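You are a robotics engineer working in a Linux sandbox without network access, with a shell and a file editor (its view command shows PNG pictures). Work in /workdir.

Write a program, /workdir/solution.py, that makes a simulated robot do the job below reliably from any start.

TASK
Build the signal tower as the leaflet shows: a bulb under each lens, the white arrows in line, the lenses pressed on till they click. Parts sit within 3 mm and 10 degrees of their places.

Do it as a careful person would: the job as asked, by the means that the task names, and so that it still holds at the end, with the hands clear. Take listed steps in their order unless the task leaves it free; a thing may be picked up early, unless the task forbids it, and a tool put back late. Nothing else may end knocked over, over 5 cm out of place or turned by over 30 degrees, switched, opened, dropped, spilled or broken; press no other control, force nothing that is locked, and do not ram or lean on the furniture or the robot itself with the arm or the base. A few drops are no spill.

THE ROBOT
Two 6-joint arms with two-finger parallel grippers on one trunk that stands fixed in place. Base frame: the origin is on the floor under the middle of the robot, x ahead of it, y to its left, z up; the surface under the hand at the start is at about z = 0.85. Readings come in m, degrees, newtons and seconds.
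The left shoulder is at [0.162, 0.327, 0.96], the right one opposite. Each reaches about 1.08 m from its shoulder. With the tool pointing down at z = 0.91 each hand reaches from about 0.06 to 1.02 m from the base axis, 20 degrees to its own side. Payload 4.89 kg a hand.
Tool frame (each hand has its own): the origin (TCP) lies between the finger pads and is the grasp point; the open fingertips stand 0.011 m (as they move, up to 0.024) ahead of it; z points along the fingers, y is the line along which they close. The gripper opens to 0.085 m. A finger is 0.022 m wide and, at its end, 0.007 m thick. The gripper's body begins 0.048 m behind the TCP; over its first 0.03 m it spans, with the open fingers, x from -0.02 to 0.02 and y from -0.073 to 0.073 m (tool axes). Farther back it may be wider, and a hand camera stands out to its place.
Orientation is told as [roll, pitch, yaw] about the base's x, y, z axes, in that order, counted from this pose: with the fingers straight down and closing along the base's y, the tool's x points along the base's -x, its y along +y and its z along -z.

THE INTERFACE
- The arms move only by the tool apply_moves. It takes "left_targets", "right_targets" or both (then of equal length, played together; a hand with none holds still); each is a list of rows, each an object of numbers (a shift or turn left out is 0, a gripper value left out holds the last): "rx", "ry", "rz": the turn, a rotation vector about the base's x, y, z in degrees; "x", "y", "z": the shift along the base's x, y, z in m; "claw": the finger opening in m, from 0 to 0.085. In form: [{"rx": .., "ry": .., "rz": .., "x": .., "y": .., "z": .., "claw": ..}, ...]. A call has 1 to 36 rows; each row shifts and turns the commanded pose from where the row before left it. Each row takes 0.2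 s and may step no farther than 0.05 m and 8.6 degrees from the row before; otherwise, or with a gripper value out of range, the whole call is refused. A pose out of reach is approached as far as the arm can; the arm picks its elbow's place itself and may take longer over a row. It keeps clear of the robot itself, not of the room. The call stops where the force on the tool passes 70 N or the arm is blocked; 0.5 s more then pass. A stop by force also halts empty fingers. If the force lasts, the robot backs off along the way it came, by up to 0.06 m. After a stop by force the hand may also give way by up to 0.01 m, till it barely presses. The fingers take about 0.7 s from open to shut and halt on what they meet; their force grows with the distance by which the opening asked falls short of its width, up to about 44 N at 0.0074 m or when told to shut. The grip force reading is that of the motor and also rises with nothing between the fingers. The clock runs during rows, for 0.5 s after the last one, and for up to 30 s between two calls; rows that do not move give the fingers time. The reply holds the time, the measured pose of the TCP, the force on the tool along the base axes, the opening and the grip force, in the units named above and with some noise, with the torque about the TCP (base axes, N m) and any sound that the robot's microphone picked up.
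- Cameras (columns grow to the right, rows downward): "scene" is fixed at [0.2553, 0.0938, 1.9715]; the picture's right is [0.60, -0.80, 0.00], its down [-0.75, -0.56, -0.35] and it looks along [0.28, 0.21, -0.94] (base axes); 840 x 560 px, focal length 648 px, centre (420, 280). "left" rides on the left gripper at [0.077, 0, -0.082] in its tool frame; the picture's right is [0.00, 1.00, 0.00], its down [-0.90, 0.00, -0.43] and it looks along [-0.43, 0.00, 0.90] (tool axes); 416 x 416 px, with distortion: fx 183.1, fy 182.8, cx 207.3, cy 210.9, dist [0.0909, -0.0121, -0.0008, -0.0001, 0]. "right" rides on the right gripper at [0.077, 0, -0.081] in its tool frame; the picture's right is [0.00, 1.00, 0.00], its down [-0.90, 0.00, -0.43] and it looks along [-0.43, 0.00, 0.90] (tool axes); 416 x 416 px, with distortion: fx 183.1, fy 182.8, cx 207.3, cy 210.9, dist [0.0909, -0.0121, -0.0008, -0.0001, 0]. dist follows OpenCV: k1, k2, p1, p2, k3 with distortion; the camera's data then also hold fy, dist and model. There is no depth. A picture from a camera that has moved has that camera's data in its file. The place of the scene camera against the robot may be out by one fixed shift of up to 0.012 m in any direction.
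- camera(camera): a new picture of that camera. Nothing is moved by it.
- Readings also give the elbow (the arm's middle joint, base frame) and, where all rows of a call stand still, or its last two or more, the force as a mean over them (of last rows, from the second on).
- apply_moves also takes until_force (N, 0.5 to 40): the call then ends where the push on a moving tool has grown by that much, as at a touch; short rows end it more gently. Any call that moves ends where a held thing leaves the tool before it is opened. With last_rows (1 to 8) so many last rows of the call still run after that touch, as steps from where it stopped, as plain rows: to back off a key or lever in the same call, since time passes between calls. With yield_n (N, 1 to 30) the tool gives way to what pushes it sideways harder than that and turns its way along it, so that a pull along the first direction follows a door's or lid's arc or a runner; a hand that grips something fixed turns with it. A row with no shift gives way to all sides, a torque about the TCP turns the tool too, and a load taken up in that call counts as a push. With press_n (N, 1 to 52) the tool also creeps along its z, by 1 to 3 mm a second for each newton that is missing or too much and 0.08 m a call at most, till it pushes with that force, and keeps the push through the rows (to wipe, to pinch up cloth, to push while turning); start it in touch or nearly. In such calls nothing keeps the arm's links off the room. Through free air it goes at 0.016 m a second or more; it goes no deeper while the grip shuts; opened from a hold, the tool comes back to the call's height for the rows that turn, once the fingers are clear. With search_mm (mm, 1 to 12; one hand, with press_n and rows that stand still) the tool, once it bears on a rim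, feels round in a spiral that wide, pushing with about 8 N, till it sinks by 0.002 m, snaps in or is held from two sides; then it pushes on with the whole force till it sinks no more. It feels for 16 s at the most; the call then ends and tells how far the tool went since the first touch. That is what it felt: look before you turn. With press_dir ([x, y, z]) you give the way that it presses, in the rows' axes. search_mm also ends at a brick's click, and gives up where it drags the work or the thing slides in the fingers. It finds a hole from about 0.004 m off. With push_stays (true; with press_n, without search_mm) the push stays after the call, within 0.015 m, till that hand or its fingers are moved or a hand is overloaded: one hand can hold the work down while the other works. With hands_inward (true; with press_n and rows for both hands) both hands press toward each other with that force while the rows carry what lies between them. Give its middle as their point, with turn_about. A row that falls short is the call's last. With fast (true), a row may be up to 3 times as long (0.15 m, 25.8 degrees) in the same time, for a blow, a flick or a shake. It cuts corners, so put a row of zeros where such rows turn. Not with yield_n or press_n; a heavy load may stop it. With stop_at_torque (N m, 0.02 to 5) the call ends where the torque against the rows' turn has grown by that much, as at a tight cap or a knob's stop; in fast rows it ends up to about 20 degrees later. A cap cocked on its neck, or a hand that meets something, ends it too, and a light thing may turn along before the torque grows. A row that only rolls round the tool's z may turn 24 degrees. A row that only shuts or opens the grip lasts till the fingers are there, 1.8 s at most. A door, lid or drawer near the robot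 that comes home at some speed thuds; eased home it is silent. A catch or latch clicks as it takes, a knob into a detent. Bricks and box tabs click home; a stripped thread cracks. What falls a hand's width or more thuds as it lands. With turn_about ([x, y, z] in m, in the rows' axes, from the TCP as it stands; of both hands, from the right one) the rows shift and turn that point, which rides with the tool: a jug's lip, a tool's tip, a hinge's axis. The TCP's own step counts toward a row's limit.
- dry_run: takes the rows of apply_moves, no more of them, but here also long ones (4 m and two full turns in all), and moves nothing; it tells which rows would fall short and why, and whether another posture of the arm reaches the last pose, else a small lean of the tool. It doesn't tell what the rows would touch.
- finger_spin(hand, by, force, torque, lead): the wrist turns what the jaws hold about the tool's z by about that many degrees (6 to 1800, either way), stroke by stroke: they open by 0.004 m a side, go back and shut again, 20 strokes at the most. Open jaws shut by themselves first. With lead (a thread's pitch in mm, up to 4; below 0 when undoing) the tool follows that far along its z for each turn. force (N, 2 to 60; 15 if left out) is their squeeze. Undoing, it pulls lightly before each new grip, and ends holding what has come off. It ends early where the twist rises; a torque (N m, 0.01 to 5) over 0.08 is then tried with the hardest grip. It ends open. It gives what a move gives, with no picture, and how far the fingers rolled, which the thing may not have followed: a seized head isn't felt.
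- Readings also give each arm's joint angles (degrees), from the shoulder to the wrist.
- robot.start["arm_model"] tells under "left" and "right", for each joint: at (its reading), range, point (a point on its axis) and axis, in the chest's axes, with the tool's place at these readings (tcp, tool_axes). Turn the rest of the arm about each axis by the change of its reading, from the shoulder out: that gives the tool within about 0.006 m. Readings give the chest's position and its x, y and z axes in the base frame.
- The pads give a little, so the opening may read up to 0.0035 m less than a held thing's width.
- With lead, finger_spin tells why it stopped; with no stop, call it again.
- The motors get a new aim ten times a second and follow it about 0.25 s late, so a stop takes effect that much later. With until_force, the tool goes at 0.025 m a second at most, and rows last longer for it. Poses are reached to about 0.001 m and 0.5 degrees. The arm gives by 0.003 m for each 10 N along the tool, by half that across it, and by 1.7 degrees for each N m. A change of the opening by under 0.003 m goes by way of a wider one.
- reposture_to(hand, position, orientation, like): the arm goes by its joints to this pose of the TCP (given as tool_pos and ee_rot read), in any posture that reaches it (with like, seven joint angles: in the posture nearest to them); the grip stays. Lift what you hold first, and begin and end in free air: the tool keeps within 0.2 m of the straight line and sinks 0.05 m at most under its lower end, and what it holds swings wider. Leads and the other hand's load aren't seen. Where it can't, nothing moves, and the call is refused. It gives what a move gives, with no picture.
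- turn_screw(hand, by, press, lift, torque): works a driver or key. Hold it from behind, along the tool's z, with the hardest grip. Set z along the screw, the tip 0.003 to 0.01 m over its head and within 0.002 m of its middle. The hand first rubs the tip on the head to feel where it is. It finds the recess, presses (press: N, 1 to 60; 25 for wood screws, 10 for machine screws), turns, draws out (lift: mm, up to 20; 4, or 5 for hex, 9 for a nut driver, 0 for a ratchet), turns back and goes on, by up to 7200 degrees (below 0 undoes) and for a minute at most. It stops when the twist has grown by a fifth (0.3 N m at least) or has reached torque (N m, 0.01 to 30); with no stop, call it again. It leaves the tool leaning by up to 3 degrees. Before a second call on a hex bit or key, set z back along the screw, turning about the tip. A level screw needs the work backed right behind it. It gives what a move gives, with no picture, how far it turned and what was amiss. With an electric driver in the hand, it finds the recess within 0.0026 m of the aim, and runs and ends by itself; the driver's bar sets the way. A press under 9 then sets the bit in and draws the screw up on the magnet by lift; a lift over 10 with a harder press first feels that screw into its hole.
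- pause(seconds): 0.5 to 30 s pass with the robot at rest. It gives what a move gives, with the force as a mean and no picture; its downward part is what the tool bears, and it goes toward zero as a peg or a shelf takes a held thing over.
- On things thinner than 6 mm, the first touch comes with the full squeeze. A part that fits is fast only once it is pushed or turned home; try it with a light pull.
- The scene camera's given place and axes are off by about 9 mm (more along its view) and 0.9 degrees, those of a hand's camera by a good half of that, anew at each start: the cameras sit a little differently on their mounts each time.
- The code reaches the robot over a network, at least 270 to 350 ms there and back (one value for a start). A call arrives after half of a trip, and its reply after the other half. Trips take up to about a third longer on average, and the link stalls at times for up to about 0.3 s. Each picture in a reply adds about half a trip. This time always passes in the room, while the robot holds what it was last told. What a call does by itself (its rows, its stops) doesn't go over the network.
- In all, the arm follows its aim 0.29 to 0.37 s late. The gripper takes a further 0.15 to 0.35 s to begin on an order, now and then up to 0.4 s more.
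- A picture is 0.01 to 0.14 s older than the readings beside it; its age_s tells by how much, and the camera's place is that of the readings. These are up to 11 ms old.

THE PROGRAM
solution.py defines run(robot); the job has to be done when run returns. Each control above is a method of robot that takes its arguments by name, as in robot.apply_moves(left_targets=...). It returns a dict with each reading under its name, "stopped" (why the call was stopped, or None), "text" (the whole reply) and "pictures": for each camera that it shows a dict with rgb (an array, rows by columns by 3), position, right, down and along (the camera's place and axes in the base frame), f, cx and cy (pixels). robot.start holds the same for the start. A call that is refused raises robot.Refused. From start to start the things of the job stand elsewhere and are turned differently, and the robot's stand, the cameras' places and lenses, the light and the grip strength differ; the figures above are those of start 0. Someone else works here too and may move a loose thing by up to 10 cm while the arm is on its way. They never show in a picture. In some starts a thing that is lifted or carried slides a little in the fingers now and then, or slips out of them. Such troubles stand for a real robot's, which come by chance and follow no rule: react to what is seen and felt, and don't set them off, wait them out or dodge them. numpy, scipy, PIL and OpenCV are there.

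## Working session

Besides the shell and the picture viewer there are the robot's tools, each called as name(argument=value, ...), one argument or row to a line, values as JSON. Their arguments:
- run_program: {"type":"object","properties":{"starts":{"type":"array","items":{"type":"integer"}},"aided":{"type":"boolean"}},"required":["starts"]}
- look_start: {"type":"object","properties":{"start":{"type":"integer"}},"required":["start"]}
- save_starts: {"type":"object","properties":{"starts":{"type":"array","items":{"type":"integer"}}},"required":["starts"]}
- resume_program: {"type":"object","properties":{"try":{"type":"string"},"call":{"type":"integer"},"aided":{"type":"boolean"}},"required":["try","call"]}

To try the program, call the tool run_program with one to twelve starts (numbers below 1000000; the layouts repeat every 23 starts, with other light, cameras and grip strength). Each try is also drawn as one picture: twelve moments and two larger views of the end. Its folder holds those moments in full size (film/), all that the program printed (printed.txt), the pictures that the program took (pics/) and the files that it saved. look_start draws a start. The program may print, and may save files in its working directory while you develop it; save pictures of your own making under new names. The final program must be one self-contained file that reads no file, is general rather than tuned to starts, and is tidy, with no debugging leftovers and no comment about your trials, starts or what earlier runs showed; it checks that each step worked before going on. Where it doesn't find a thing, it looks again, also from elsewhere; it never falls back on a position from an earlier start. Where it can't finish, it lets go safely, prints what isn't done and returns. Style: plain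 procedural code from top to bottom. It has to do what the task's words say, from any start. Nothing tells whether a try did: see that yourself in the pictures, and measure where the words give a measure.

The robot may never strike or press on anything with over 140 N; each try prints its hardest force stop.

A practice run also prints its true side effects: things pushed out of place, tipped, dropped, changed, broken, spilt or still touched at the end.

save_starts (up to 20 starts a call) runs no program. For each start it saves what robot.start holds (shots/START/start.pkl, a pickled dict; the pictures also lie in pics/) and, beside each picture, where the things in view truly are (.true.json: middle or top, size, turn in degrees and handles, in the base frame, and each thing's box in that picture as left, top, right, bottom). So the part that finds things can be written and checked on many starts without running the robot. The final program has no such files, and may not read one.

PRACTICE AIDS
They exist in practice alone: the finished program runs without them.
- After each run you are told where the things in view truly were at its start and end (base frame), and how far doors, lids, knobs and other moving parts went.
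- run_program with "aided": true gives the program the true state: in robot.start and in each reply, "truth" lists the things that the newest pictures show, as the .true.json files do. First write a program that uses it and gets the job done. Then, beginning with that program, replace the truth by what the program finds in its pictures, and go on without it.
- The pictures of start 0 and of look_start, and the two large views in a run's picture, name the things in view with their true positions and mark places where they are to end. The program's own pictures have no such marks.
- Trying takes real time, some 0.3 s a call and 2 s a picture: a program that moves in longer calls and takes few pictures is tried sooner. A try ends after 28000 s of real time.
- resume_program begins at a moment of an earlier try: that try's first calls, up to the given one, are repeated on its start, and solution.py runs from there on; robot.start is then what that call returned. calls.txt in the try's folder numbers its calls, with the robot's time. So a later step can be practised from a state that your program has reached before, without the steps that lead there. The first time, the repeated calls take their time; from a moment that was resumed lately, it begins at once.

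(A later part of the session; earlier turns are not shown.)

```bash
cd /workdir && cat src/d_find.py src/e_motion.py
```

```text
# ---------------------------------------------------------------- finding things

def colour_map(view, kind):
    """How surely each pixel has the part's colour."""
    if kind not in view:
        hue, saturation, value = cv2.split(cv2.cvtColor(cv2.GaussianBlur(view["rgb"], (0, 0), 0.6), cv2.COLOR_RGB2HSV))
        low, high = HUES[kind]
        view[kind] = (ramp(np.abs(wrap(hue - (low + high) / 2)) - (high - low) / 2, 3, -1) * ramp(saturation, 0.13, 0.26)
                      * ramp(saturation * value, 0.04, 0.08)).astype(np.float32)
    return view[kind]


def likeness(part, view, places):
    """How much the view looks as if the part stood at each of the places (0 to 1), and whether it shows them."""
    kind, eye = part["kind"], eye_in_part(part, view)
    pixels, middle = project(view, places), project(view, part["middle"])
    shown = in_sight(view, pixels)
    if not shown.any() or np.abs(middle - view["centre"]).max() > 1.2 * view["centre"].max():
        return np.zeros(len(places)), np.zeros(len(places), bool)
    corners = np.array(list(itertools.product((-1, 1), repeat=3))) * [RADIUS[kind], RADIUS[kind], HEIGHT[kind] / 2]
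    half = int(min(90, np.abs(project(view, part["middle"] + corners @ part["axes"].T) - middle).max())) + 3
    patch = np.stack(np.meshgrid(*[np.arange(-half, half + 1)] * 2), axis=-1)
    material = cast(kind, eye, rays_through(view, middle + patch) @ part["axes"]).reshape(patch.shape[:2])
    window = cv2.dilate(np.float32(material != NOTHING), np.ones((3, 3)), iterations=2 + half // 15)
    shade = np.float32([0.65, 0.15, 0.4, 0.7, 0.55, 0.35])[material]
    shade = (shade - np.average(shade, weights=window)) * window
    coloured = np.float32(material == COLOUR)

    low = np.floor(pixels[shown].min(axis=0)) - 1
    size = np.ceil(pixels[shown].max(axis=0) - low).astype(int) + 2 + 2 * half

    def correlate(image, template):
        area = cv2.getRectSubPix(image, tuple(map(int, size)), tuple(low - half + (size - 1) / 2))
        return sample(cv2.matchTemplate(area, np.float32(template), cv2.TM_CCORR), pixels - low)

    grey = np.minimum(brightness(view["rgb"]), 0.7)
    spread = correlate(grey ** 2, window) - correlate(grey, window) ** 2 / window.sum()
    score = correlate(grey, shade) / np.sqrt((np.abs(spread) + 0.002 * window.sum()) * np.sum(shade ** 2) + 1e-9)
    if kind != "foot":
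        colour = colour_map(view, kind)
        overlap = 2 * correlate(colour, coloured) / (coloured.sum() + correlate(colour, window) + 2)
        score = overlap if kind == "bulb" else (score + overlap) / 2
    return score * shown, shown


def grid(xs, ys):
    return np.stack(np.meshgrid(xs, ys, [0.0], indexing="ij"), axis=-1)[:, :, 0]


def fit_loose(part, views, reaches=(5, 3, 2, 1.5)):
    """Fits a part at rest. A bulb is too faint to show a small tilt: it is taken to stand or to lie flat."""
    freedom = None
    if part["kind"] == "bulb":
        freedom = freedoms(np.diag([0.01, 0.01, 0.0006]), [0.3 * UP] if part["axes"][2, 2] < 0.7 else [])
    return fit_edges(part, views, freedom, reaches)


def agreement(part, views):
    """The part's likeness in each of the views that show it."""
    scores = [likeness(part, view, part["middle"][None]) for view in views]
    return [score[0] for score, shown in scores if shown[0]]


def identify(job, kind, views, near, radius):
    """The part that best explains the views near a place, whichever way up it rests; None if there is none."""
    steps = np.arange(-radius, radius, 0.001 if kind == "bulb" else 0.002)
    spots = (grid(steps, steps) + [near[0], near[1], job["board_origin"][2]]).reshape(-1, 3)
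    if on_tower(job, near):
        spots = np.vstack([spots + (to_board(job, seat_of(job))[2] + rise) * UP for rise in (0, COLLAR)])
    else:
        beyond = outside_board(job, spots)
        on_flange = np.linalg.norm(to_board(job, spots), axis=1) < RADIUS["foot"]
        spots = np.vstack([spots[beyond > -0.006], spots[beyond < 0.006] + BOARD_THICKNESS * UP,
                           spots[on_flange] + 2 * BOARD_THICKNESS * UP])
    axes = [UP] + [heading(degrees) for degrees in range(0, 360, 30)]
    if kind != "bulb":
        axes += [-UP] + [sign * turn(heading(degrees), 17) @ UP for degrees in range(0, 360, 60) for sign in (1, -1)]
    guesses = []
    for axis in axes:
        places = spots + half_height(kind, axis) * UP
        guess = make_part(kind, places.mean(axis=0), axis)
        total = sum(likeness(guess, view, places)[0] for view in views)
        guesses.append((total.max(), make_part(kind, places[total.argmax()], axis)))
    guesses.sort(key=lambda guess: -guess[0])
    best, best_score = None, 0.0
    for _, guess in guesses[:4]:
        part, matched = fit_loose(guess, views, (3, 2, 2, 1.5))
        scores = agreement(part, views)
        if scores and max(scores) > 0.55 and matched > 0.3 and np.mean(scores) + matched > best_score:
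            best, best_score = dict(part, score=np.mean(scores)), np.mean(scores) + matched
    return best


def find_arrow(part, views):
    """The part with its x axis through its white arrow; None if the views don't show that."""
    kind = part["kind"]
    degrees = np.arange(360)
    outward = np.array([heading(d) for d in degrees]) @ part["axes"].T
    total, weight = np.zeros(360), np.zeros(360)
    for view in views:
        grey, eye = brightness(view["rgb"]), camera_pose(view)[0]
        contrasts = []
        for broad, tip in ARROWS[kind]:
            heights = (broad + np.array([0.15, 0.35, 0.55]) * (tip - broad)) / 1000 - HEIGHT[kind] / 2
            ring = part["middle"] + 0.0253 * outward + heights[:, None, None] * part["axes"][:, 2]
            pixels = project(view, ring)
            line = sample(grey, pixels).mean(axis=0)
            line = np.mean([np.roll(line, k) for k in range(-3, 4)], axis=0)
            beside = np.maximum(np.roll(line, 14), np.roll(line, -14))
            contrasts.append((line - beside) / (line + beside + 0.1))
        square = np.sum(outward * unit(eye - ring[1]), axis=1) * in_sight(view, pixels[1])
        share = ramp(square, 0.1, 0.4)
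        total += share * (np.min(contrasts, axis=0) + np.mean(contrasts, axis=0)) / 2
        weight += share
    score = total / (weight + 0.15)
    peak = score.argmax()
    if score[peak] < 0.13:
        return None
    around = peak + np.arange(-8, 9)
    centre = np.average(around, weights=np.maximum(score[around % 360] - score[peak] / 2, 0))
    return dict(part, axes=part["axes"] @ turn(UP, centre), arrow=True)


def coloured_spots(job, kind, views):
    """Places near the board that show the part's colour though no such part is known there, the best first."""
    known = job["parts"] + [seated(job, step) for step in range(job["done"])]
    known += [as_held(job["load"], *tool_pose(job))] if job["load"] else []
    known = [part["middle"] for part in known if part["kind"] == kind]
    found = []
    for view in views:
        count, _, stats, middles = cv2.connectedComponentsWithStats(np.uint8(colour_map(view, kind) > 0.3))
        eye = camera_pose(view)[0]
        for area, ray in zip(stats[1:, cv2.CC_STAT_AREA], rays_through(view, np.nan_to_num(middles))[1:]):
            if ray[2] > -0.35 or any(np.linalg.norm(np.cross(place - eye, ray)) < 0.65 * HEIGHT[kind] for place in known):
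                continue
            distance = (job["board_origin"][2] + 0.025 - eye[2]) / ray[2]
            size = np.sqrt(area) * distance / view["focal"][0] / RADIUS[kind]
            x, y, _ = to_board(job, eye + distance * ray)
            if 0.3 < size < 3 and -0.4 < x < ZONE_FAR and abs(y) < ZONE_SIDE:
                found.append((eye + distance * ray, min(size, 1.5)))
    spots = []
    while found:
        groups = [[f for f in found if np.linalg.norm(f[0] - place) < RADIUS[kind] + 0.015] for place, _ in found]
        group = max(groups, key=lambda members: sum(size for _, size in members))
        spots.append(np.mean([place for place, _ in group], axis=0))
        found = [f for f in found if not any(f is member for member in group)]
    return spots


def note_parts(job, views):
    """Notes the loose parts that the views show at new places."""
    for kind in dict.fromkeys(STEPS[job["done"]:]):
        found = [identify(job, kind, views, spot, 0.03) for spot in coloured_spots(job, kind, views)[:6]]
        for part in sorted(filter(None, found), key=lambda part: -part["score"]):
            alike = [other for other in job["parts"] if other["kind"] == kind]
            if kind == "bulb":
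                if part["score"] > 0.18 and all(np.linalg.norm(part["middle"] - b["middle"]) > 0.015 for b in alike):
                    job["parts"].append(part)
            elif part["score"] > max([0.4] + [np.mean(agreement(other, views) or [0.55]) for other in alike]):
                job["parts"] = [other for other in job["parts"] if other["kind"] != kind] + [part]


def forget(job, part):
    job["parts"] = [other for other in job["parts"] if other is not part]


def find_clutter(job, views):
    """Dark, tall things round the board as upright cylinders (x, y, radius, top): what no view sees through."""
    cell = 0.002
    cells = job["board_origin"] + grid(np.arange(-0.25, ZONE_FAR + 0.02, cell),
                                       np.arange(-ZONE_SIDE, ZONE_SIDE, cell)) @ job["board_axes"].T
    light = [ramp(cv2.morphologyEx(view["rgb"].min(axis=2), cv2.MORPH_OPEN, np.ones((3, 3))), 0.35, 0.6)
             for view in views]

    def see_through(places, heights):
        through, seen = 0.1, 0.1
        for (view, image), height in itertools.product(zip(views, light), heights):
            pixels = project(view, places + height * UP)
            shown = in_sight(view, pixels)
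            through, seen = through + sample(image, pixels) * shown, seen + shown
        return np.sqrt(through / seen)

    clear = np.float32(np.minimum(see_through(cells, np.arange(0.035, 0.1, 0.015)), 0.7))
    distance = np.linalg.norm(grid(*[np.arange(-16, 17) * cell] * 2), axis=2)
    disc, ring = np.float32(distance < TUBE_RADIUS), np.float32(np.abs(distance - TUBE_RADIUS - 0.003) < 0.003)
    inner, outer = (cv2.filter2D(clear, -1, region / region.sum()) for region in (disc, ring))
    score = (outer - inner) / (inner + 0.3) * (inner < 0.42) * (outside_board(job, cells) > 0)
    clutter = []
    while score.max() > 0.13:
        best = np.unravel_index(score.argmax(), score.shape)
        apart, top = np.linalg.norm(cells - cells[best], axis=2), 0.1
        inside = apart < TUBE_RADIUS
        while top < ZONE_ROOF and see_through(cells[inside], [top]).mean() < inner[best] + 0.25:
            top += 0.004
        clutter.append((*cells[best][:2], TUBE_RADIUS + 0.001, job["board_origin"][2] + top + 0.003))
        score[apart < 2 * TUBE_RADIUS] = 0
    return clutter


def find_boards(views):
    """Likely poses (place, degrees) of the kit board: an oblong darker than the table, black in its middle."""
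    cell = 0.005
    cells = grid(np.arange(0.1, 1.3, cell), np.arange(-1.0, 1.0, cell)) + (TABLE_HEIGHT + BOARD_THICKNESS) * UP
    around = grid(*[np.arange(-55, 56) * cell] * 2)
    greys = [cv2.GaussianBlur(brightness(view["rgb"]), (0, 0), 1) for view in views]

    def seen(shift):
        pixels = [project(view, cells + shift) for view in views]
        return np.array([np.where(in_sight(v, at), sample(g, at), np.nan) for v, g, at in zip(views, greys, pixels)])

    def count(signs, region):
        image = np.float32(np.nan_to_num(signs).max(axis=0))
        return cv2.filter2D(image, -1, np.float32(region), borderType=cv2.BORDER_CONSTANT)

    scores, angles = [], np.arange(0, 180, 3)
    for degrees in angles:
        outline = 0
        for side in (0, 1):
            outward = heading(degrees + 90 * side)
            ahead, behind = seen(0.008 * outward), seen(-0.008 * outward)
            within = np.abs(around @ np.cross(UP, outward)) < BOARD_HALF[1 - side]
            for sign, outer, inner in ((1, ahead, behind), (-1, behind, ahead)):
                edge = within * ramp(np.abs(sign * around @ outward - BOARD_HALF[side]), cell, 0)
                outline += count(ramp(outer / (inner + 0.01), 1.05, 1.2) * ramp(outer, 0.45, 0.6), edge)
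        scores.append(outline * cell / (4 * BOARD_HALF.sum()))
    distance, grey = np.linalg.norm(around, axis=2), seen(0)
    flange, table = distance < 0.045, (distance > 0.1) & (distance < 0.25)
    score = (np.max(scores, axis=0) * np.minimum(count(ramp(grey, 0.55, 0.4), flange / flange.sum()) / 0.7, 1)
             * np.minimum(count(ramp(grey, 0.6, 0.75), table / table.sum()) / 0.4, 1)
             * np.minimum(count(ramp(np.abs(grey - 0.6), 0.25, 0.15), (distance < 0.08) & ~flange) / 350, 1))
    boards = []
    while len(boards) < 3 and score.max() > 0.15:
        best = np.unravel_index(score.argmax(), score.shape)
        boards.append((cells[best], angles[np.argmax(scores, axis=0)[best]]))
        score[np.linalg.norm(cells - cells[best], axis=2) < 0.1] = 0
    return boards


# ---------------------------------------------------------------- reach and clearance

def arm_measures(start, hand):
    model = start["arm_model"][hand]
    point = np.array(model["point"])
    across = np.array(model["axis"][1])
    links = [np.linalg.norm(np.cross(point[i + 1] - point[i], across)) for i in (2, 3)]
    wrist = point[4] + across * ((point[6] - point[4]) @ across)
    forward = np.array(model["axis"][5])
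    step = (point[6] - wrist) @ forward
    return {"base": point[0] + start["chest position"], "length": sum(links), "wrist": abs(step),
            "offset": (point[6] - point[0]) @ across,
            "tool": np.linalg.norm(model["tcp"] - (wrist + step * forward))}


def posture(job, place, pointing):
    """The wrist for a tool at 'place': spare reach, the tool's x at zero roll, and the wrist's joints."""
    arm = job["arm"][job["hand"]]
    last = place - arm["tool"] * pointing
    out = last - arm["base"]
    span = max(np.hypot(out[0], out[1]), 0.15)
    across = heading(azimuth(out) - np.degrees(np.arcsin(arm["offset"] / span)) + 90)
    back = unit(np.cross(across, pointing))
    middle = last + arm["wrist"] * back
    first = middle - arm["offset"] * across
    stretch = np.linalg.norm(first - arm["base"])
    spare = min(arm["length"] - 0.008 - stretch, stretch - 0.19, span - 0.21)
    return spare, back, np.array([last, last - 0.025 * pointing, middle + 0.025 * back,
                                  *np.linspace(middle, first + 0.15 * (first - middle), 4)])


def roll_of(back, axes):
    return np.degrees(np.arctan2(-back @ axes[:, 1], back @ axes[:, 0]))


def spare_reach(job, place, axes):
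    spare, back, _ = posture(job, place, axes[:, 2])
    return spare if abs(roll_of(back, axes)) < 168 else -1.0


def fingertip(opening):
    """How far the fingertips stand ahead of the TCP."""
    return np.sqrt(0.057 ** 2 - (opening / 2 - 0.0055) ** 2) - 0.0327


def hand_boxes(opening):
    """The fingers and the palm as boxes (low corner, high corner) in the tool frame."""
    g, t = opening / 2, fingertip(opening)
    boxes = [((-0.02, -0.042, -0.103), (0.02, 0.042, -0.05))]
    for x, y0, y1, z0, z1 in [(0.011, g, g + 0.007, t - 0.038, t),
                              (0.011, g + 0.007, g + 0.015, t - 0.045, t - 0.006),
                              (0.014, g + 0.001, g + 0.036, t - 0.056, t - 0.042),
                              (0.02, g, g + 0.016, t - 0.07, t - 0.04),
                              (0.014, g + 0.016, max(g + 0.036, 0.058), -0.06, t - 0.056),
                              (0.014, 0.04, 0.072, -0.095, -0.055)]:
        boxes += [((-x, y0, z0), (x, y1, z1)), ((-x, -y1, z0), (x, -y0, z1))]
    return np.array(boxes)


def hand_spheres(opening, load=None):
    """The hand and its load as rows of (x, y, z, radius) in the tool frame."""
    spheres = [(0, 0, z, 0.04) for z in np.arange(-0.12, -0.24, -0.025)]
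    spheres += [(0.085, 0, -0.102, 0.021), (0.06, 0, -0.116, 0.012)]
    for low, high in [*hand_boxes(opening), np.array([(-0.056, -0.02, -0.125), (-0.03, 0.02, -0.087)])]:
        counts = np.maximum(2, np.ceil((high - low) / 0.02).astype(int) + 1)
        spheres += [(*p, 0) for p in itertools.product(*map(np.linspace, low, high, counts))]
    if load:
        for degrees, side in itertools.product(range(0, 360, 45), (-0.5, 0.5)):
            rim = RADIUS[load["kind"]] * heading(degrees) + side * HEIGHT[load["kind"]] * UP
            spheres.append((*(load["middle"] + load["axes"] @ rim), 0))
    return np.array(spheres)


def obstacles(job, without=None):
    """All that stands on the table, as upright cylinders (x, y, radius, top)."""
    x, y, seat = seat_of(job)
    board_top = job["board_origin"][2] + BOARD_THICKNESS
    posts = [(x, y, RADIUS["foot"], board_top + 0.011), (x, y, 0.025, seat), (x, y, 0.021, seat + COLLAR)]
    if job["done"] % 2:
        posts.append((x, y, RADIUS["bulb"], seat + HEIGHT["bulb"]))
    posts += [(*from_board(job, *spot)[:2], 0.012, board_top + 0.008) for spot in HOLDERS]
    for part in job["parts"]:
        if part is not without:
            kind, axis = part["kind"], part["axes"][:, 2]
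            radius = np.hypot(RADIUS[kind], HEIGHT[kind] / 2 * min(1, 3 * np.hypot(axis[0], axis[1])))
            posts.append((*part["middle"][:2], radius, part["middle"][2] + half_height(kind, axis)))
    return np.array(posts + job["clutter"])


def obstacles_on_the_way(job):
    x, y, table = job["board_origin"]
    return np.vstack([obstacles(job), (x, y, 1.0, table + LOOSE_HEIGHT)])


def post_distance(posts, points):
    beside = np.hypot(points[:, :1] - posts[:, 0], points[:, 1:2] - posts[:, 1]) - posts[:, 2]
    return corner_distance(beside, points[:, 2:] - posts[:, 3]).min(axis=1)


def clearance(job, place, axes, spheres, posts):
    """The least gaps of hand and wrist: to the table and board, and to the things on them."""
    wrist = posture(job, place, axes[:, 2])[2]
    points = np.vstack([place + spheres[:, :3] @ axes.T, wrist])
    radii = np.r_[spheres[:, 3], [0.048] * len(wrist)]
    local = to_board(job, points)
    ground = np.minimum(local[:, 2], corner_distance(outside_board(job, points), local[:, 2] - BOARD_THICKNESS))
    inside = np.minimum(ZONE_FAR - local[:, 0], ZONE_SIDE - np.abs(local[:, 1]))
    things = np.minimum(post_distance(posts, points), corner_distance(inside, local[:, 2] - ZONE_ROOF))
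    behind_fingers = np.r_[spheres[:, 2] < -0.03, [True] * len(wrist)]
    return (ground - radii - 0.008 * behind_fingers).min(), (things - radii - 0.004 * behind_fingers).min()


# ---------------------------------------------------------------- moving

def tool_pose(job):
    reply, hand = job["reply"], job["hand"]
    axes = Rotation.from_euler("xyz", reply[hand + "_ee_rot"], degrees=True).as_matrix() @ TOOL_DOWN
    return np.array(reply[hand + "_tool_pos"]), axes


def finger_gap(job):
    return job["reply"][job["hand"] + "_finger_gap"]


def send(job, rows, **options):
    """Plays rows on the working hand and notes what was heard. False if they were stopped."""
    for first in range(0, len(rows), 36):
        reply = job["robot"].apply_moves(**{job["hand"] + "_targets": rows[first:first + 36]}, **options)
        job["reply"] = reply
        job["heard"] += " " + str(reply.get("heard") or "")
        if reply["stopped"]:
            return False
    return True


def still(count):
    return [{"x": 0.0}] * count


def rows_through(poses):
    rows = []
    for (p0, a0), (p1, a1) in zip(poses, poses[1:]):
        change = np.r_[p1 - p0, Rotation.from_matrix(a1 @ a0.T).as_rotvec(degrees=True)]
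        rows.append(dict(zip(("x", "y", "z", "rx", "ry", "rz"), map(float, change))))
    return rows


def poses_between(job, start, goal, step, gentle=False):
    """Poses on a straight line after 'start', with the wrist rolling the way that its joint allows."""
    (p0, a0), (p1, a1) = start, goal
    r0, r1 = (roll_of(posture(job, p, a[:, 2])[1], a) for p, a in (start, goal))
    count = int(max(np.linalg.norm(p1 - p0) / step, angle_between(a0[:, 0], a1[:, 0]) / 8)) + 1
    while True:
        shares = np.arange(1, count + 1.0)
        if gentle:
            shares = np.r_[shares[:-1], count - 0.45, count - 0.12, count]
        poses = []
        for s in shares / count:
            place, pointing = p0 + s * (p1 - p0), unit(a0[:, 2] + s * (a1[:, 2] - a0[:, 2]))
            back = posture(job, place, pointing)[1]
            poses.append((place, frame_about(pointing, back) @ turn(UP, r0 + s * (r1 - r0))))
        turns = [np.trace(a.T @ b) for (_, a), (_, b) in zip([start] + poses, poses)]
        if min(turns) > 1 + 2 * np.cos(np.radians(8.4)):
            return poses
        count += 1 + count // 8


def glide(job, place, axes, step=0.02, rest=1, **options):
    """A straight move with no regard to obstacles. False if it was stopped."""
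    start = tool_pose(job)
    poses = poses_between(job, start, (place, axes), step, gentle=True)
    return send(job, rows_through([start] + poses) + still(rest), **options)


def set_opening(job, opening):
    if abs(finger_gap(job) - opening) > 0.003:
        send(job, [{"claw": float(opening)}] + still(1))


def route(job, goal):
    """Corners of a clear way to the goal pose: straight if possible, else over the top."""
    start = tool_pose(job)
    spheres, posts = hand_spheres(finger_gap(job), job["load"]), obstacles_on_the_way(job)
    ends = [(pose[0], min(clearance(job, *pose, spheres, posts)) - 0.002) for pose in (start, goal)]
    least_spare = min(0.0, posture(job, start[0], start[1][:, 2])[0]) - 0.003
    base = job["arm"][job["hand"]]["base"]

    def raised(pose, height):
        place = np.r_[pose[0][:2], max(height, pose[0][2])]
        while np.linalg.norm((place - base)[:2]) > 0.6 and posture(job, place, pose[1][:, 2])[0] < 0.005:
            place = place - 0.005 * unit((place - base) * [1, 1, 0])
        return place, pose[1]

    def is_clear(pose):
        need = min([0.022] + [gap + 0.2 * max(0, np.linalg.norm(pose[0] - end) - 0.1)
                              + 0.3 * np.linalg.norm((pose[0] - end)[:2]) for end, gap in ends])
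        return (posture(job, pose[0], pose[1][:, 2])[0] > least_spare
                and min(clearance(job, *pose, spheres, posts)) > need)

    lowest = min(start[0][2], goal[0][2])
    for height in np.arange(lowest, max(lowest, job["board_origin"][2] + 0.4) + 0.01, 0.025):
        corners = [start]
        for corner in (raised(start, height), raised(goal, height)):
            if min(np.linalg.norm(corner[0] - end) for end, _ in ends) > 0.004:
                corners.append(corner)
        corners.append(goal)
        if all(is_clear(pose) for a, b in zip(corners, corners[1:]) for pose in poses_between(job, a, b, 0.012)):
            return corners
    return None


def travel(job, place, axes):
    """Moves the hand to a pose, clear of everything. False if it did not get there."""
    corners = route(job, (place, axes))
    if corners is None:
        return False
    poses = corners[:1]
    for a, b in zip(corners, corners[1:]):
        poses += poses_between(job, a, b, 0.03 if job["load"] else 0.04, gentle=True)
    send(job, rows_through(poses) + still(1))
    reached, reached_axes = tool_pose(job)
    return np.linalg.norm(reached - place) < 0.008 and angle_between(reached_axes[:, 0], axes[:, 0]) < 3


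def way_up(axes):
    """The nearest direction to straight up that runs along the finger pads."""
    return unit(UP - axes[2, 1] * axes[:, 1])


def above(job, place, axes):
    """The lowest place over this one at which the hand, loaded or wide open, is clear of everything."""
    spheres = hand_spheres(finger_gap(job) if job["load"] else WIDE_OPEN, job["load"])
    posts = obstacles_on_the_way(job)
    while (min(clearance(job, place, axes, spheres, posts)) < 0.015
           and posture(job, place + 0.004 * way_up(axes), axes[:, 2])[0] > 0):
        place = place + 0.004 * way_up(axes)
    return place


def withdraw(job):
    """Takes the hand up till it is clear; an empty hand then opens wide."""
    place, axes = tool_pose(job)
    clear = above(job, place, axes)
    if clear[2] > place[2]:
        glide(job, clear, axes, step=0.012, rest=0)
    if not job["load"]:
        set_opening(job, WIDE_OPEN)


def park(job):
    """Takes the working hand up and back in front of its own shoulder."""
    base = job["arm"][job["hand"]]["base"]
    return travel(job, base + [0.32, 0.13 * np.sign(base[1]), 0.26], TOOL_DOWN)


def look_at(job, target, bearing, elevation=50, distance=0.16, slack=180):
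    """Takes a picture of a point from as nearly the wanted direction as reach and room allow."""
    camera_place, camera_axes = job["camera"][job["hand"]]
    spheres, posts = hand_spheres(finger_gap(job), job["load"]), obstacles_on_the_way(job)
    choices = itertools.product(range(-180, 180, 15), (0, -12, 12, 24), (0, -25, 25), (1, 1.2, 1.5, 2))
    for aside, higher, cant, farther in sorted(
            choices, key=lambda c: abs(c[0]) + 1.5 * abs(c[1]) + 0.7 * abs(c[2]) + 90 * (c[3] - 1)):
        if abs(aside) > slack:
            continue
        left = heading(bearing + aside + 90)
        along = turn(left, elevation + higher) @ heading(bearing + aside)
        axes = turn(along, cant) @ frame_about(along, left) @ camera_axes.T
        place = target - distance * farther * along - axes @ camera_place
        line_of_sight = target - np.outer(np.arange(0.05, distance, 0.01), along)
        if (spare_reach(job, place, axes) > 0.005 and min(clearance(job, place, axes, spheres, posts)) > 0.014
                and post_distance(posts[:-1], line_of_sight).min() > 0.004 and travel(job, place, axes)):
            return take_view(job, job["hand"])
    return None
```

```bash
cd /workdir && cat src/f_survey.py src/g_plan.py src/h_work.py
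```

```text
# ---------------------------------------------------------------- surveying

def look_round(job, aims):
    """Pictures for aims of (target, bearing from the board's x, elevation, distance), as far as they can be had."""
    ahead = azimuth(job["board_axes"][:, 0])
    views = [look_at(job, target, ahead + bearing, elevation, distance)
             for target, bearing, elevation, distance in aims]
    return [view for view in views if view]


def overviews(job):
    return look_round(job, [(from_board(job, x, y), bearing, 65, 0.36) for x, y, bearing in OVERVIEWS])


def tower_views(job):
    sides = [(-90, 65, 0.15), (-45, 45, 0.22), (0, 35, 0.13), (45, 80, 0.16), (90, 60, 0.15)]
    return look_round(job, [(seat_of(job), *side) for side in sides])


def calibrate(job, views):
    """Finds the tower's place and, with it, how the hand's camera sits on its mount. False if it isn't there."""
    expected, mount = seated(job, job["done"] // 2 * 2 - 1), job["mount"][job["hand"]]
    offsets = grid(*[np.arange(-0.06, 0.06, 0.001)] * 2).reshape(-1, 3)
    sightings = []
    for view in views:
        places = expected["middle"] + offsets @ view["given_axes"].T
        score = likeness(expected, view, places)[0]
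        if score.max() > 0.45:
            sightings.append((view, project(view, places[score.argmax()])))
    if len(sightings) < 3:
        return False
    freedom = freedoms(np.diag([0.03, 0.03, 0.003]), mount=True)

    def misfits(amounts):
        change = freedom @ amounts
        return np.concatenate([project(view, expected["middle"] + change[:3], change[6:]) - pixel
                               for view, pixel in sightings] + [amounts])

    change, before = freedom @ least_squares(misfits, np.zeros(9), loss="soft_l1").x, mount.copy()
    mount += change[6:]
    found, matched = fit_edges(moved(expected, change), views, freedoms(0.01 * np.eye(3), mount=True),
                               (5, 4, 3, 2, 1.5, 1.5))
    if matched < 0.35:
        mount[:] = before
        return False
    job["board_origin"] = job["board_origin"] + found["middle"] - expected["middle"]
    return True


def survey(job, place, degrees):
    """Measures the tower's foot near a place, and all that stands round it. False if no foot is there."""
    degrees += 180 * (heading(degrees) @ place < 0)
    job.update(board_origin=place - BOARD_THICKNESS * UP, board_axes=turn(UP, degrees), parts=[], clutter=[])
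    job["hands"] = sorted(HANDS, key=lambda hand: np.linalg.norm(job["arm"][hand]["base"] - place))
    job["hand"] = job["hands"][1]
    park(job)
    job["hand"] = job["hands"][0]
    far_views = overviews(job)
    if not calibrate(job, far_views):
        return False
    job["clutter"] = find_clutter(job, far_views)
    near_views = tower_views(job)
    if not calibrate(job, far_views + near_views):
        return False
    foot = find_arrow(seated(job, -1), near_views)
    if not foot:
        foot = find_arrow(seated(job, -1), look_round(job, [(seat_of(job), b, 40, 0.15) for b in (150, 0, -150)]))
    if not foot:
        return False
    job["board_axes"] = foot["axes"] @ turn(UP, 180)
    job["clutter"] = find_clutter(job, far_views + near_views)
    note_parts(job, far_views)
    return True


def find_tower(job):
    """Finds the kit board in the scene camera's picture, if need be once more with both arms drawn back."""
    views = [make_view(job, "scene", job["robot"].start["pictures"]["scene"])]
    if any(survey(job, *board) for board in find_boards(views)[:1]):
        return True
    views = []
    for job["hand"] in HANDS:
        park(job)
        views.append(take_view(job, job["hand"]))
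    return any(survey(job, *board) for board in find_boards(views + [take_view(job, "scene")]))


def use_hand(job, hand):
    """Hands the work over to this hand, which first measures the tower for itself."""
    if hand != job["hand"]:
        park(job)
        job["hand"] = hand
        calibrate(job, tower_views(job))


def examine(job, part):
    """Looks closely at a part from several sides, a lens till its arrow is seen, and notes how it lies.

    Gives the pictures, or none if the part isn't there.
    """
    kind, views, found = part["kind"], [], None
    outward = azimuth(part["middle"] - job["arm"][job["hand"]]["base"])
    for aside in (45, -45, -135, 135):
        view = look_at(job, part["middle"], outward + aside, 45, slack=180 if len(views) < 2 else 30)
        if view is None:
            continue
        views.append(view)
        if len(views) < 2:
            continue
        found = identify(job, kind, views, part["middle"], 0.016)
        if kind != "bulb" and (not found or min(agreement(found, views)) < 0.3):
            found = None
            break
        if found and kind != "bulb" and upright(found):
            found["axes"] = frame_about(found["axes"][:, 2], heading(outward))
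            found = find_arrow(found, views) or found
        if found and (kind == "bulb" or found["arrow"] or not upright(found)):
            break
    if found:
        part.update(found)
    else:
        forget(job, part)
    note_parts(job, views[-2:] if found else views[-1:])
    return views if found else []


def awkwardness(job, part):
    room = post_distance(obstacles(job, part), part["middle"][None])[0]
    return (not upright(part)) - 10 * min(room, 0.06) - 10 * on_tower(job, part["middle"])


def locate(job, kind):
    """A loose part of this kind and close pictures of it; looks farther and farther while none is found."""
    tiles = [(x, y, bearing) for x, bearing in ((-0.16, 0), (0.0, 100), (0.18, -100)) for y in (-0.3, -0.1, 0.1, 0.3)]
    for search in ["known", "overview", *tiles]:
        if search == "overview":
            note_parts(job, overviews(job))
        elif search != "known":
            x, y, bearing = search
            note_parts(job, look_round(job, [(from_board(job, x, y), bearing + b, 60, 0.24) for b in (-40, 40)]))
        for _ in range(4):
            known = [part for part in job["parts"] if part["kind"] == kind]
            if not known:
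                break
            part = min(known, key=lambda part: awkwardness(job, part))
            views = examine(job, part)
            if views:
                return part, views
    return None, []


# ---------------------------------------------------------------- choosing a grip

@functools.cache
def all_grips(kind):
    """Grips across the part, from any side and at any slant along it."""
    grips = []
    for (height, depth, aside, cost), lean, spin in itertools.product(
            BULB_HOLDS if kind == "bulb" else LENS_HOLDS, np.arange(-180, 180, 7.5), range(-180, 180, 15)):
        axes = turn((0, 1, 0), lean) @ np.diag([1.0, -1.0, -1.0]) @ turn(UP, spin)
        held = np.array([aside, 0, fingertip(2 * RADIUS[kind]) - depth])
        grips.append({"kind": kind, "middle": held + (HEIGHT[kind] / 2 - height) * axes[:, 2], "axes": axes,
                      "width": 2 * RADIUS[kind], "cost": cost})
    return grips


def pose_cost(job, place, axes, spheres, posts):
    """How unwelcome it is to work at a pose; infinite where the hand has no room or the arm no reach."""
    if axes[2, 2] > -0.58 or abs(axes[2, 1]) > 0.45:
        return np.inf
    higher = place + 0.06 * way_up(axes)
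    if min(spare_reach(job, place, axes), spare_reach(job, higher, axes)) < 0.002:
        return np.inf
    ground, things = np.minimum(*(clearance(job, at, axes, spheres, posts) for at in (place, higher)))
    if ground < 0.0012 or things < 0.002:
        return np.inf
    return 0.7 * angle_between(axes[:, 2], -UP) + 6000 * max(0, 0.01 - things) + 4000 * max(0, 0.005 - ground)


def usable_grips(job, part):
    """The grips by which the hand can take the part where it lies, the best first."""
    posts, usable, spheres = obstacles(job, part), [], {}
    for grip in all_grips(part["kind"]):
        pose = tool_for(part, grip)
        for play, extra in ((0.025, 0), (0.012, 20)):
            opening = grip["width"] + play
            if opening not in spheres:
                spheres[opening] = hand_spheres(opening)
            cost = grip["cost"] + extra + pose_cost(job, *pose, spheres[opening], posts)
            if part["arrow"]:
                cost += 0.4 * min(60, angle_between(grip["axes"][:, 0], np.array([1.0, 0, 0])))
            if cost < np.inf:
                usable.append(dict(grip, opening=opening, cost=cost))
    return sorted(usable, key=lambda grip: grip["cost"])


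def best_move(job, part, grips, goals):
    """The cheapest pair of a grip and a goal at which that grip can let go; None if there is none."""
    posts, best, least = obstacles(job, part), None, np.inf
    for grip in grips:
        if grip["cost"] >= least:
            break
        spheres = None
        for goal in goals:
            place, axes = tool_for(goal, grip)
            if axes[2, 2] < -0.55 and grip["cost"] + goal["cost"] + 0.7 * angle_between(axes[:, 2], -UP) < least:
                if spheres is None:
                    spheres = hand_spheres(grip["width"] + 0.014)
                cost = grip["cost"] + goal["cost"] + pose_cost(job, place, axes, spheres, posts)
                if cost < least:
                    best, least = (grip, goal), cost
    return best


def tower_goals(job):
    goal = dict(seated(job, job["done"]), cost=0)
    if goal["kind"] != "bulb":
        return [goal]
    return [dict(goal, axes=goal["axes"] @ turn(UP, degrees)) for degrees in range(0, 360, 30)]


def free_spots(job, part):
    """Level places with room round them, in easy reach and near the part, with their costs; the best first."""
    spots = job["board_origin"] + grid(np.arange(-0.15, 0.05, 0.02), np.arange(-0.24, 0.25, 0.02)) @ job["board_axes"].T
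    beyond = outside_board(job, spots)
    spots = np.vstack([spots[beyond > 0.045], spots[beyond < -0.04] + BOARD_THICKNESS * UP])
    cost = 2000 * np.maximum(0, 0.09 - post_distance(obstacles(job, part), spots))
    cost += 60 * np.linalg.norm(spots - part["middle"], axis=1)
    for hand in {job["hand"], job["hands"][0]}:
        reach = np.linalg.norm(spots - job["arm"][hand]["base"], axis=1)
        cost += 400 * np.maximum(0, np.abs(reach - 0.6) - 0.12)
    best = []
    for _ in range(4):
        best.append((spots[cost.argmin()], cost.min()))
        cost[np.linalg.norm(spots - best[-1][0], axis=1) < 0.07] = np.inf
    return best


def resting_goals(job, part, lying):
    """Poses in which to set the part down for a better grip: on its side, or upright and turned like the foot."""
    kind, posts, goals = part["kind"], obstacles(job, part), []
    tipping = [grip for grip in all_grips(kind) if abs(grip["axes"][1, 1]) > 0.99 and -0.8 < grip["axes"][2, 2] < -0.6]
    spheres = hand_spheres(2 * RADIUS[kind] + 0.025)
    for (spot, cost), degrees in itertools.product(free_spots(job, part), range(-180, 180, 30)):
        axes = job["board_axes"] @ turn(UP, 180 + degrees) @ turn((0, 1, 0), -90 * lying)
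        goal = {"kind": kind, "middle": spot + half_height(kind, axes[:, 2]) * UP, "axes": axes}
        if lying:
            cost += min(pose_cost(job, *tool_for(goal, grip), spheres, posts) for grip in tipping)
        elif kind != "bulb" and upright(part):
            cost += 0.3 * abs(degrees)
        goals.append(dict(goal, cost=cost))
    return goals


def plan_move(job, part):
    """A grip and a goal: the tower if one grip can do that, else a place and a pose from which it is easier."""
    if not upright(part):
        part["axes"] = frame_about(part["axes"][:, 2], UP + [0.01, 0, 0])
    grips, plan = usable_grips(job, part), None
    if part["kind"] == "bulb" or part["arrow"]:
        plan = best_move(job, part, [grip for grip in grips if grip["axes"][2, 2] < -0.91], tower_goals(job))
    return (plan or best_move(job, part, grips, resting_goals(job, part, lying=False))
            or best_move(job, part, grips, resting_goals(job, part, lying=True)))


# ---------------------------------------------------------------- handling the parts

def holding(job):
    """Whether the load is still between the fingers."""
    if job["load"] and finger_gap(job) < job["load"]["width"] - 0.006:
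        job["load"] = None
    return job["load"] is not None


def pick_up(job, part, views, grip):
    """Takes the part and lifts it clear. False if it wasn't there to be taken."""
    place, axes = tool_for(part, grip)
    if not travel(job, above(job, place, axes), axes):
        return False
    view = take_view(job, job["hand"])
    seen, matched = fit_loose(part, [view], (3, 2, 1.5))
    if matched < 0.25 or (upright(part) and max(agreement(seen, [view]), default=1) < 0.3):
        forget(job, part)
        note_parts(job, [view])
        return False
    note_parts(job, [view])
    part.update(fit_loose(part, views + [view, view], (2, 1.5))[0])
    place, axes = tool_for(part, grip)
    if clearance(job, place, axes, hand_spheres(grip["opening"]), obstacles(job, part))[1] < 0:
        return False
    set_opening(job, grip["opening"])
    glide(job, place, axes, step=0.005, until_force=5)
    if np.linalg.norm(tool_pose(job)[0] - place) < 0.004:
        send(job, [{"claw": 0.0}] + still(2))
        if abs(finger_gap(job) - grip["width"]) < 0.004:
            job["load"] = dict(grip)
            forget(job, part)
        else:
            set_opening(job, grip["opening"])
    taken = job["load"] is not None
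    withdraw(job)
    return taken


def measure_load(job):
    """Looks how the part sits between the fingers now."""
    view, (place, axes) = take_view(job, job["hand"]), tool_pose(job)
    part = as_held(job["load"], place, axes)
    freedom = freedoms(axes.T * [[0.002], [0.0005], [0.002]], [0.05 * axes[:, 1]])
    part, matched = fit_edges(part, [view], freedom, (6, 4, 3, 2, 1.5), held=True)
    if part["kind"] != "bulb":
        part = find_arrow(part, [view]) or part
    if matched > 0.3:
        job["load"].update(middle=(part["middle"] - place) @ axes, axes=axes.T @ part["axes"])


def carry_over(job, goal):
    """Brings the load over its goal and measures it there. False if it was lost or couldn't get there."""
    place, axes = tool_for(goal, job["load"])
    if not (holding(job) and travel(job, above(job, place, axes), axes) and holding(job)):
        return False
    measure_load(job)
    return True


def lower(job, goal, slow_from):
    """Lowers the load onto its goal till it touches, the last stretch slowly. Gives the height left over."""
    place, axes = tool_for(goal, job["load"])
    if glide(job, place + slow_from * UP, axes, step=0.005, until_force=5):
        glide(job, place - 0.003 * UP, axes, step=0.001, rest=0, until_force=4)
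    return tool_pose(job)[0][2] - place[2]


def let_go(job):
    set_opening(job, finger_gap(job) + 0.014)
    job["load"] = None
    withdraw(job)


def set_down(job, goal):
    """Sets the load down on a free spot."""
    if not carry_over(job, goal):
        return False
    lower(job, goal, 0.006)
    if not holding(job):
        return False
    job["parts"].append(dict(goal, arrow=False))
    let_go(job)
    return True


def insert(job, goal):
    """Presses the load home on the tower and lets go. False if it would not go home, or was lost."""
    down = [0.0, 0.0, -1.0]
    for _ in range(3):
        if not carry_over(job, goal):
            return False
        job["heard"] = ""
        home = tool_for(goal, job["load"])[0][2]
        if lower(job, goal, COLLAR + 0.005) < COLLAR + 0.006 and holding(job):
            send(job, still(8), press_n=15, press_dir=down)
            if holding(job) and "snap" not in job["heard"] and tool_pose(job)[0][2] > home + 0.003:
                send(job, still(8), press_n=15, press_dir=down, search_mm=5)
        if not holding(job):
            return False
        if tool_pose(job)[0][2] < home + 0.003 if goal["kind"] == "bulb" else "snap" in job["heard"]:
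            job["parts"].append(dict(goal, arrow=False))
            let_go(job)
            return True
        withdraw(job)
    return False


def check_step(job):
    """Looks whether the step's part sits as it should, and if so counts the step as done.

    A part that sits askew on the tower is noted as a loose one.
    """
    wanted = seated(job, job["done"])
    kind = wanted["kind"]
    job["parts"] = [part for part in job["parts"] if not on_tower(job, part["middle"])] + [wanted]
    views = look_round(job, [(wanted["middle"], bearing, 35, 0.13) for bearing in (-25, 25)])
    forget(job, wanted)
    part = identify(job, kind, views, wanted["middle"], 0.02) if views else None
    if not part:
        return False
    good = np.linalg.norm(part["middle"] - wanted["middle"]) < 0.0025 and angle_between(part["axes"][:, 2], UP) < 4
    if good and kind != "bulb":
        turned = find_arrow(part, views)
        good = turned and angle_between(turned["axes"][:, 0], wanted["axes"][:, 0]) < 8 and "snap" in job["heard"]
    if good:
        job["done"] += 1
    else:
        job["parts"].append(part)
    return bool(good)


def recover(job):
    """After a part was lost: checks the top of the tower, and looks anew where all the parts are."""
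    print("The", STEPS[job["done"]], "slipped from the fingers.")
    withdraw(job)
    if not check_step(job) and job["done"] % 2 and not any(on_tower(job, part["middle"]) for part in job["parts"]):
        job["done"] -= 1
        check_step(job)
    views = overviews(job)
    job["parts"] = [part for part in job["parts"] if on_tower(job, part["middle"])]
    note_parts(job, views)


def put_away(job):
    """Sets down on the nearest free spot a load that can't be used as it is held."""
    part = as_held(job["load"], *tool_pose(job))
    for lying in (False, True):
        plan = holding(job) and best_move(job, part, [job["load"]], resting_goals(job, part, lying))
        if plan and set_down(job, plan[1]):
            return True
    return False


def move_next_part(job):
    """One go at the next step. False if no part for it is found or can be taken."""
    for hand in job["hands"]:
        use_hand(job, hand)
        part, views = locate(job, STEPS[job["done"]])
        plan = part and plan_move(job, part)
        if plan:
            break
    else:
        return False
    grip, goal = plan
    if not pick_up(job, part, views, grip):
        return True
    if on_tower(job, goal["middle"]):
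        if insert(job, goal):
            check_step(job)
            return True
    elif set_down(job, goal):
        return True
    if holding(job) and put_away(job):
        return True
    if holding(job):
        return False
    recover(job)
    return True


def new_job(robot):
    start = robot.start
    job = {"robot": robot, "reply": start, "heard": "", "load": None, "done": 0, "parts": [], "clutter": [],
           "arm": {hand: arm_measures(start, hand) for hand in HANDS}, "camera": {},
           "mount": {camera: np.zeros(6) for camera in start["pictures"]}}
    for job["hand"] in HANDS:
        (place, axes), picture = tool_pose(job), start["pictures"][job["hand"]]
        job["camera"][job["hand"]] = ((picture["position"] - place) @ axes,
                                      axes.T @ frame_about(picture["along"], picture["right"]))
    return job


def run(robot):
    job = new_job(robot)
    if not find_tower(job):
        print("Not done: the tower's foot was not found.")
        return
    for _ in range(30):
        if job["done"] == len(STEPS) or not move_next_part(job):
            break
    park(job)
    if job["done"] < len(STEPS):
        print("Not done:", ", ".join(STEPS[job["done"]:]))
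    else:
        print("The tower is built.")
```

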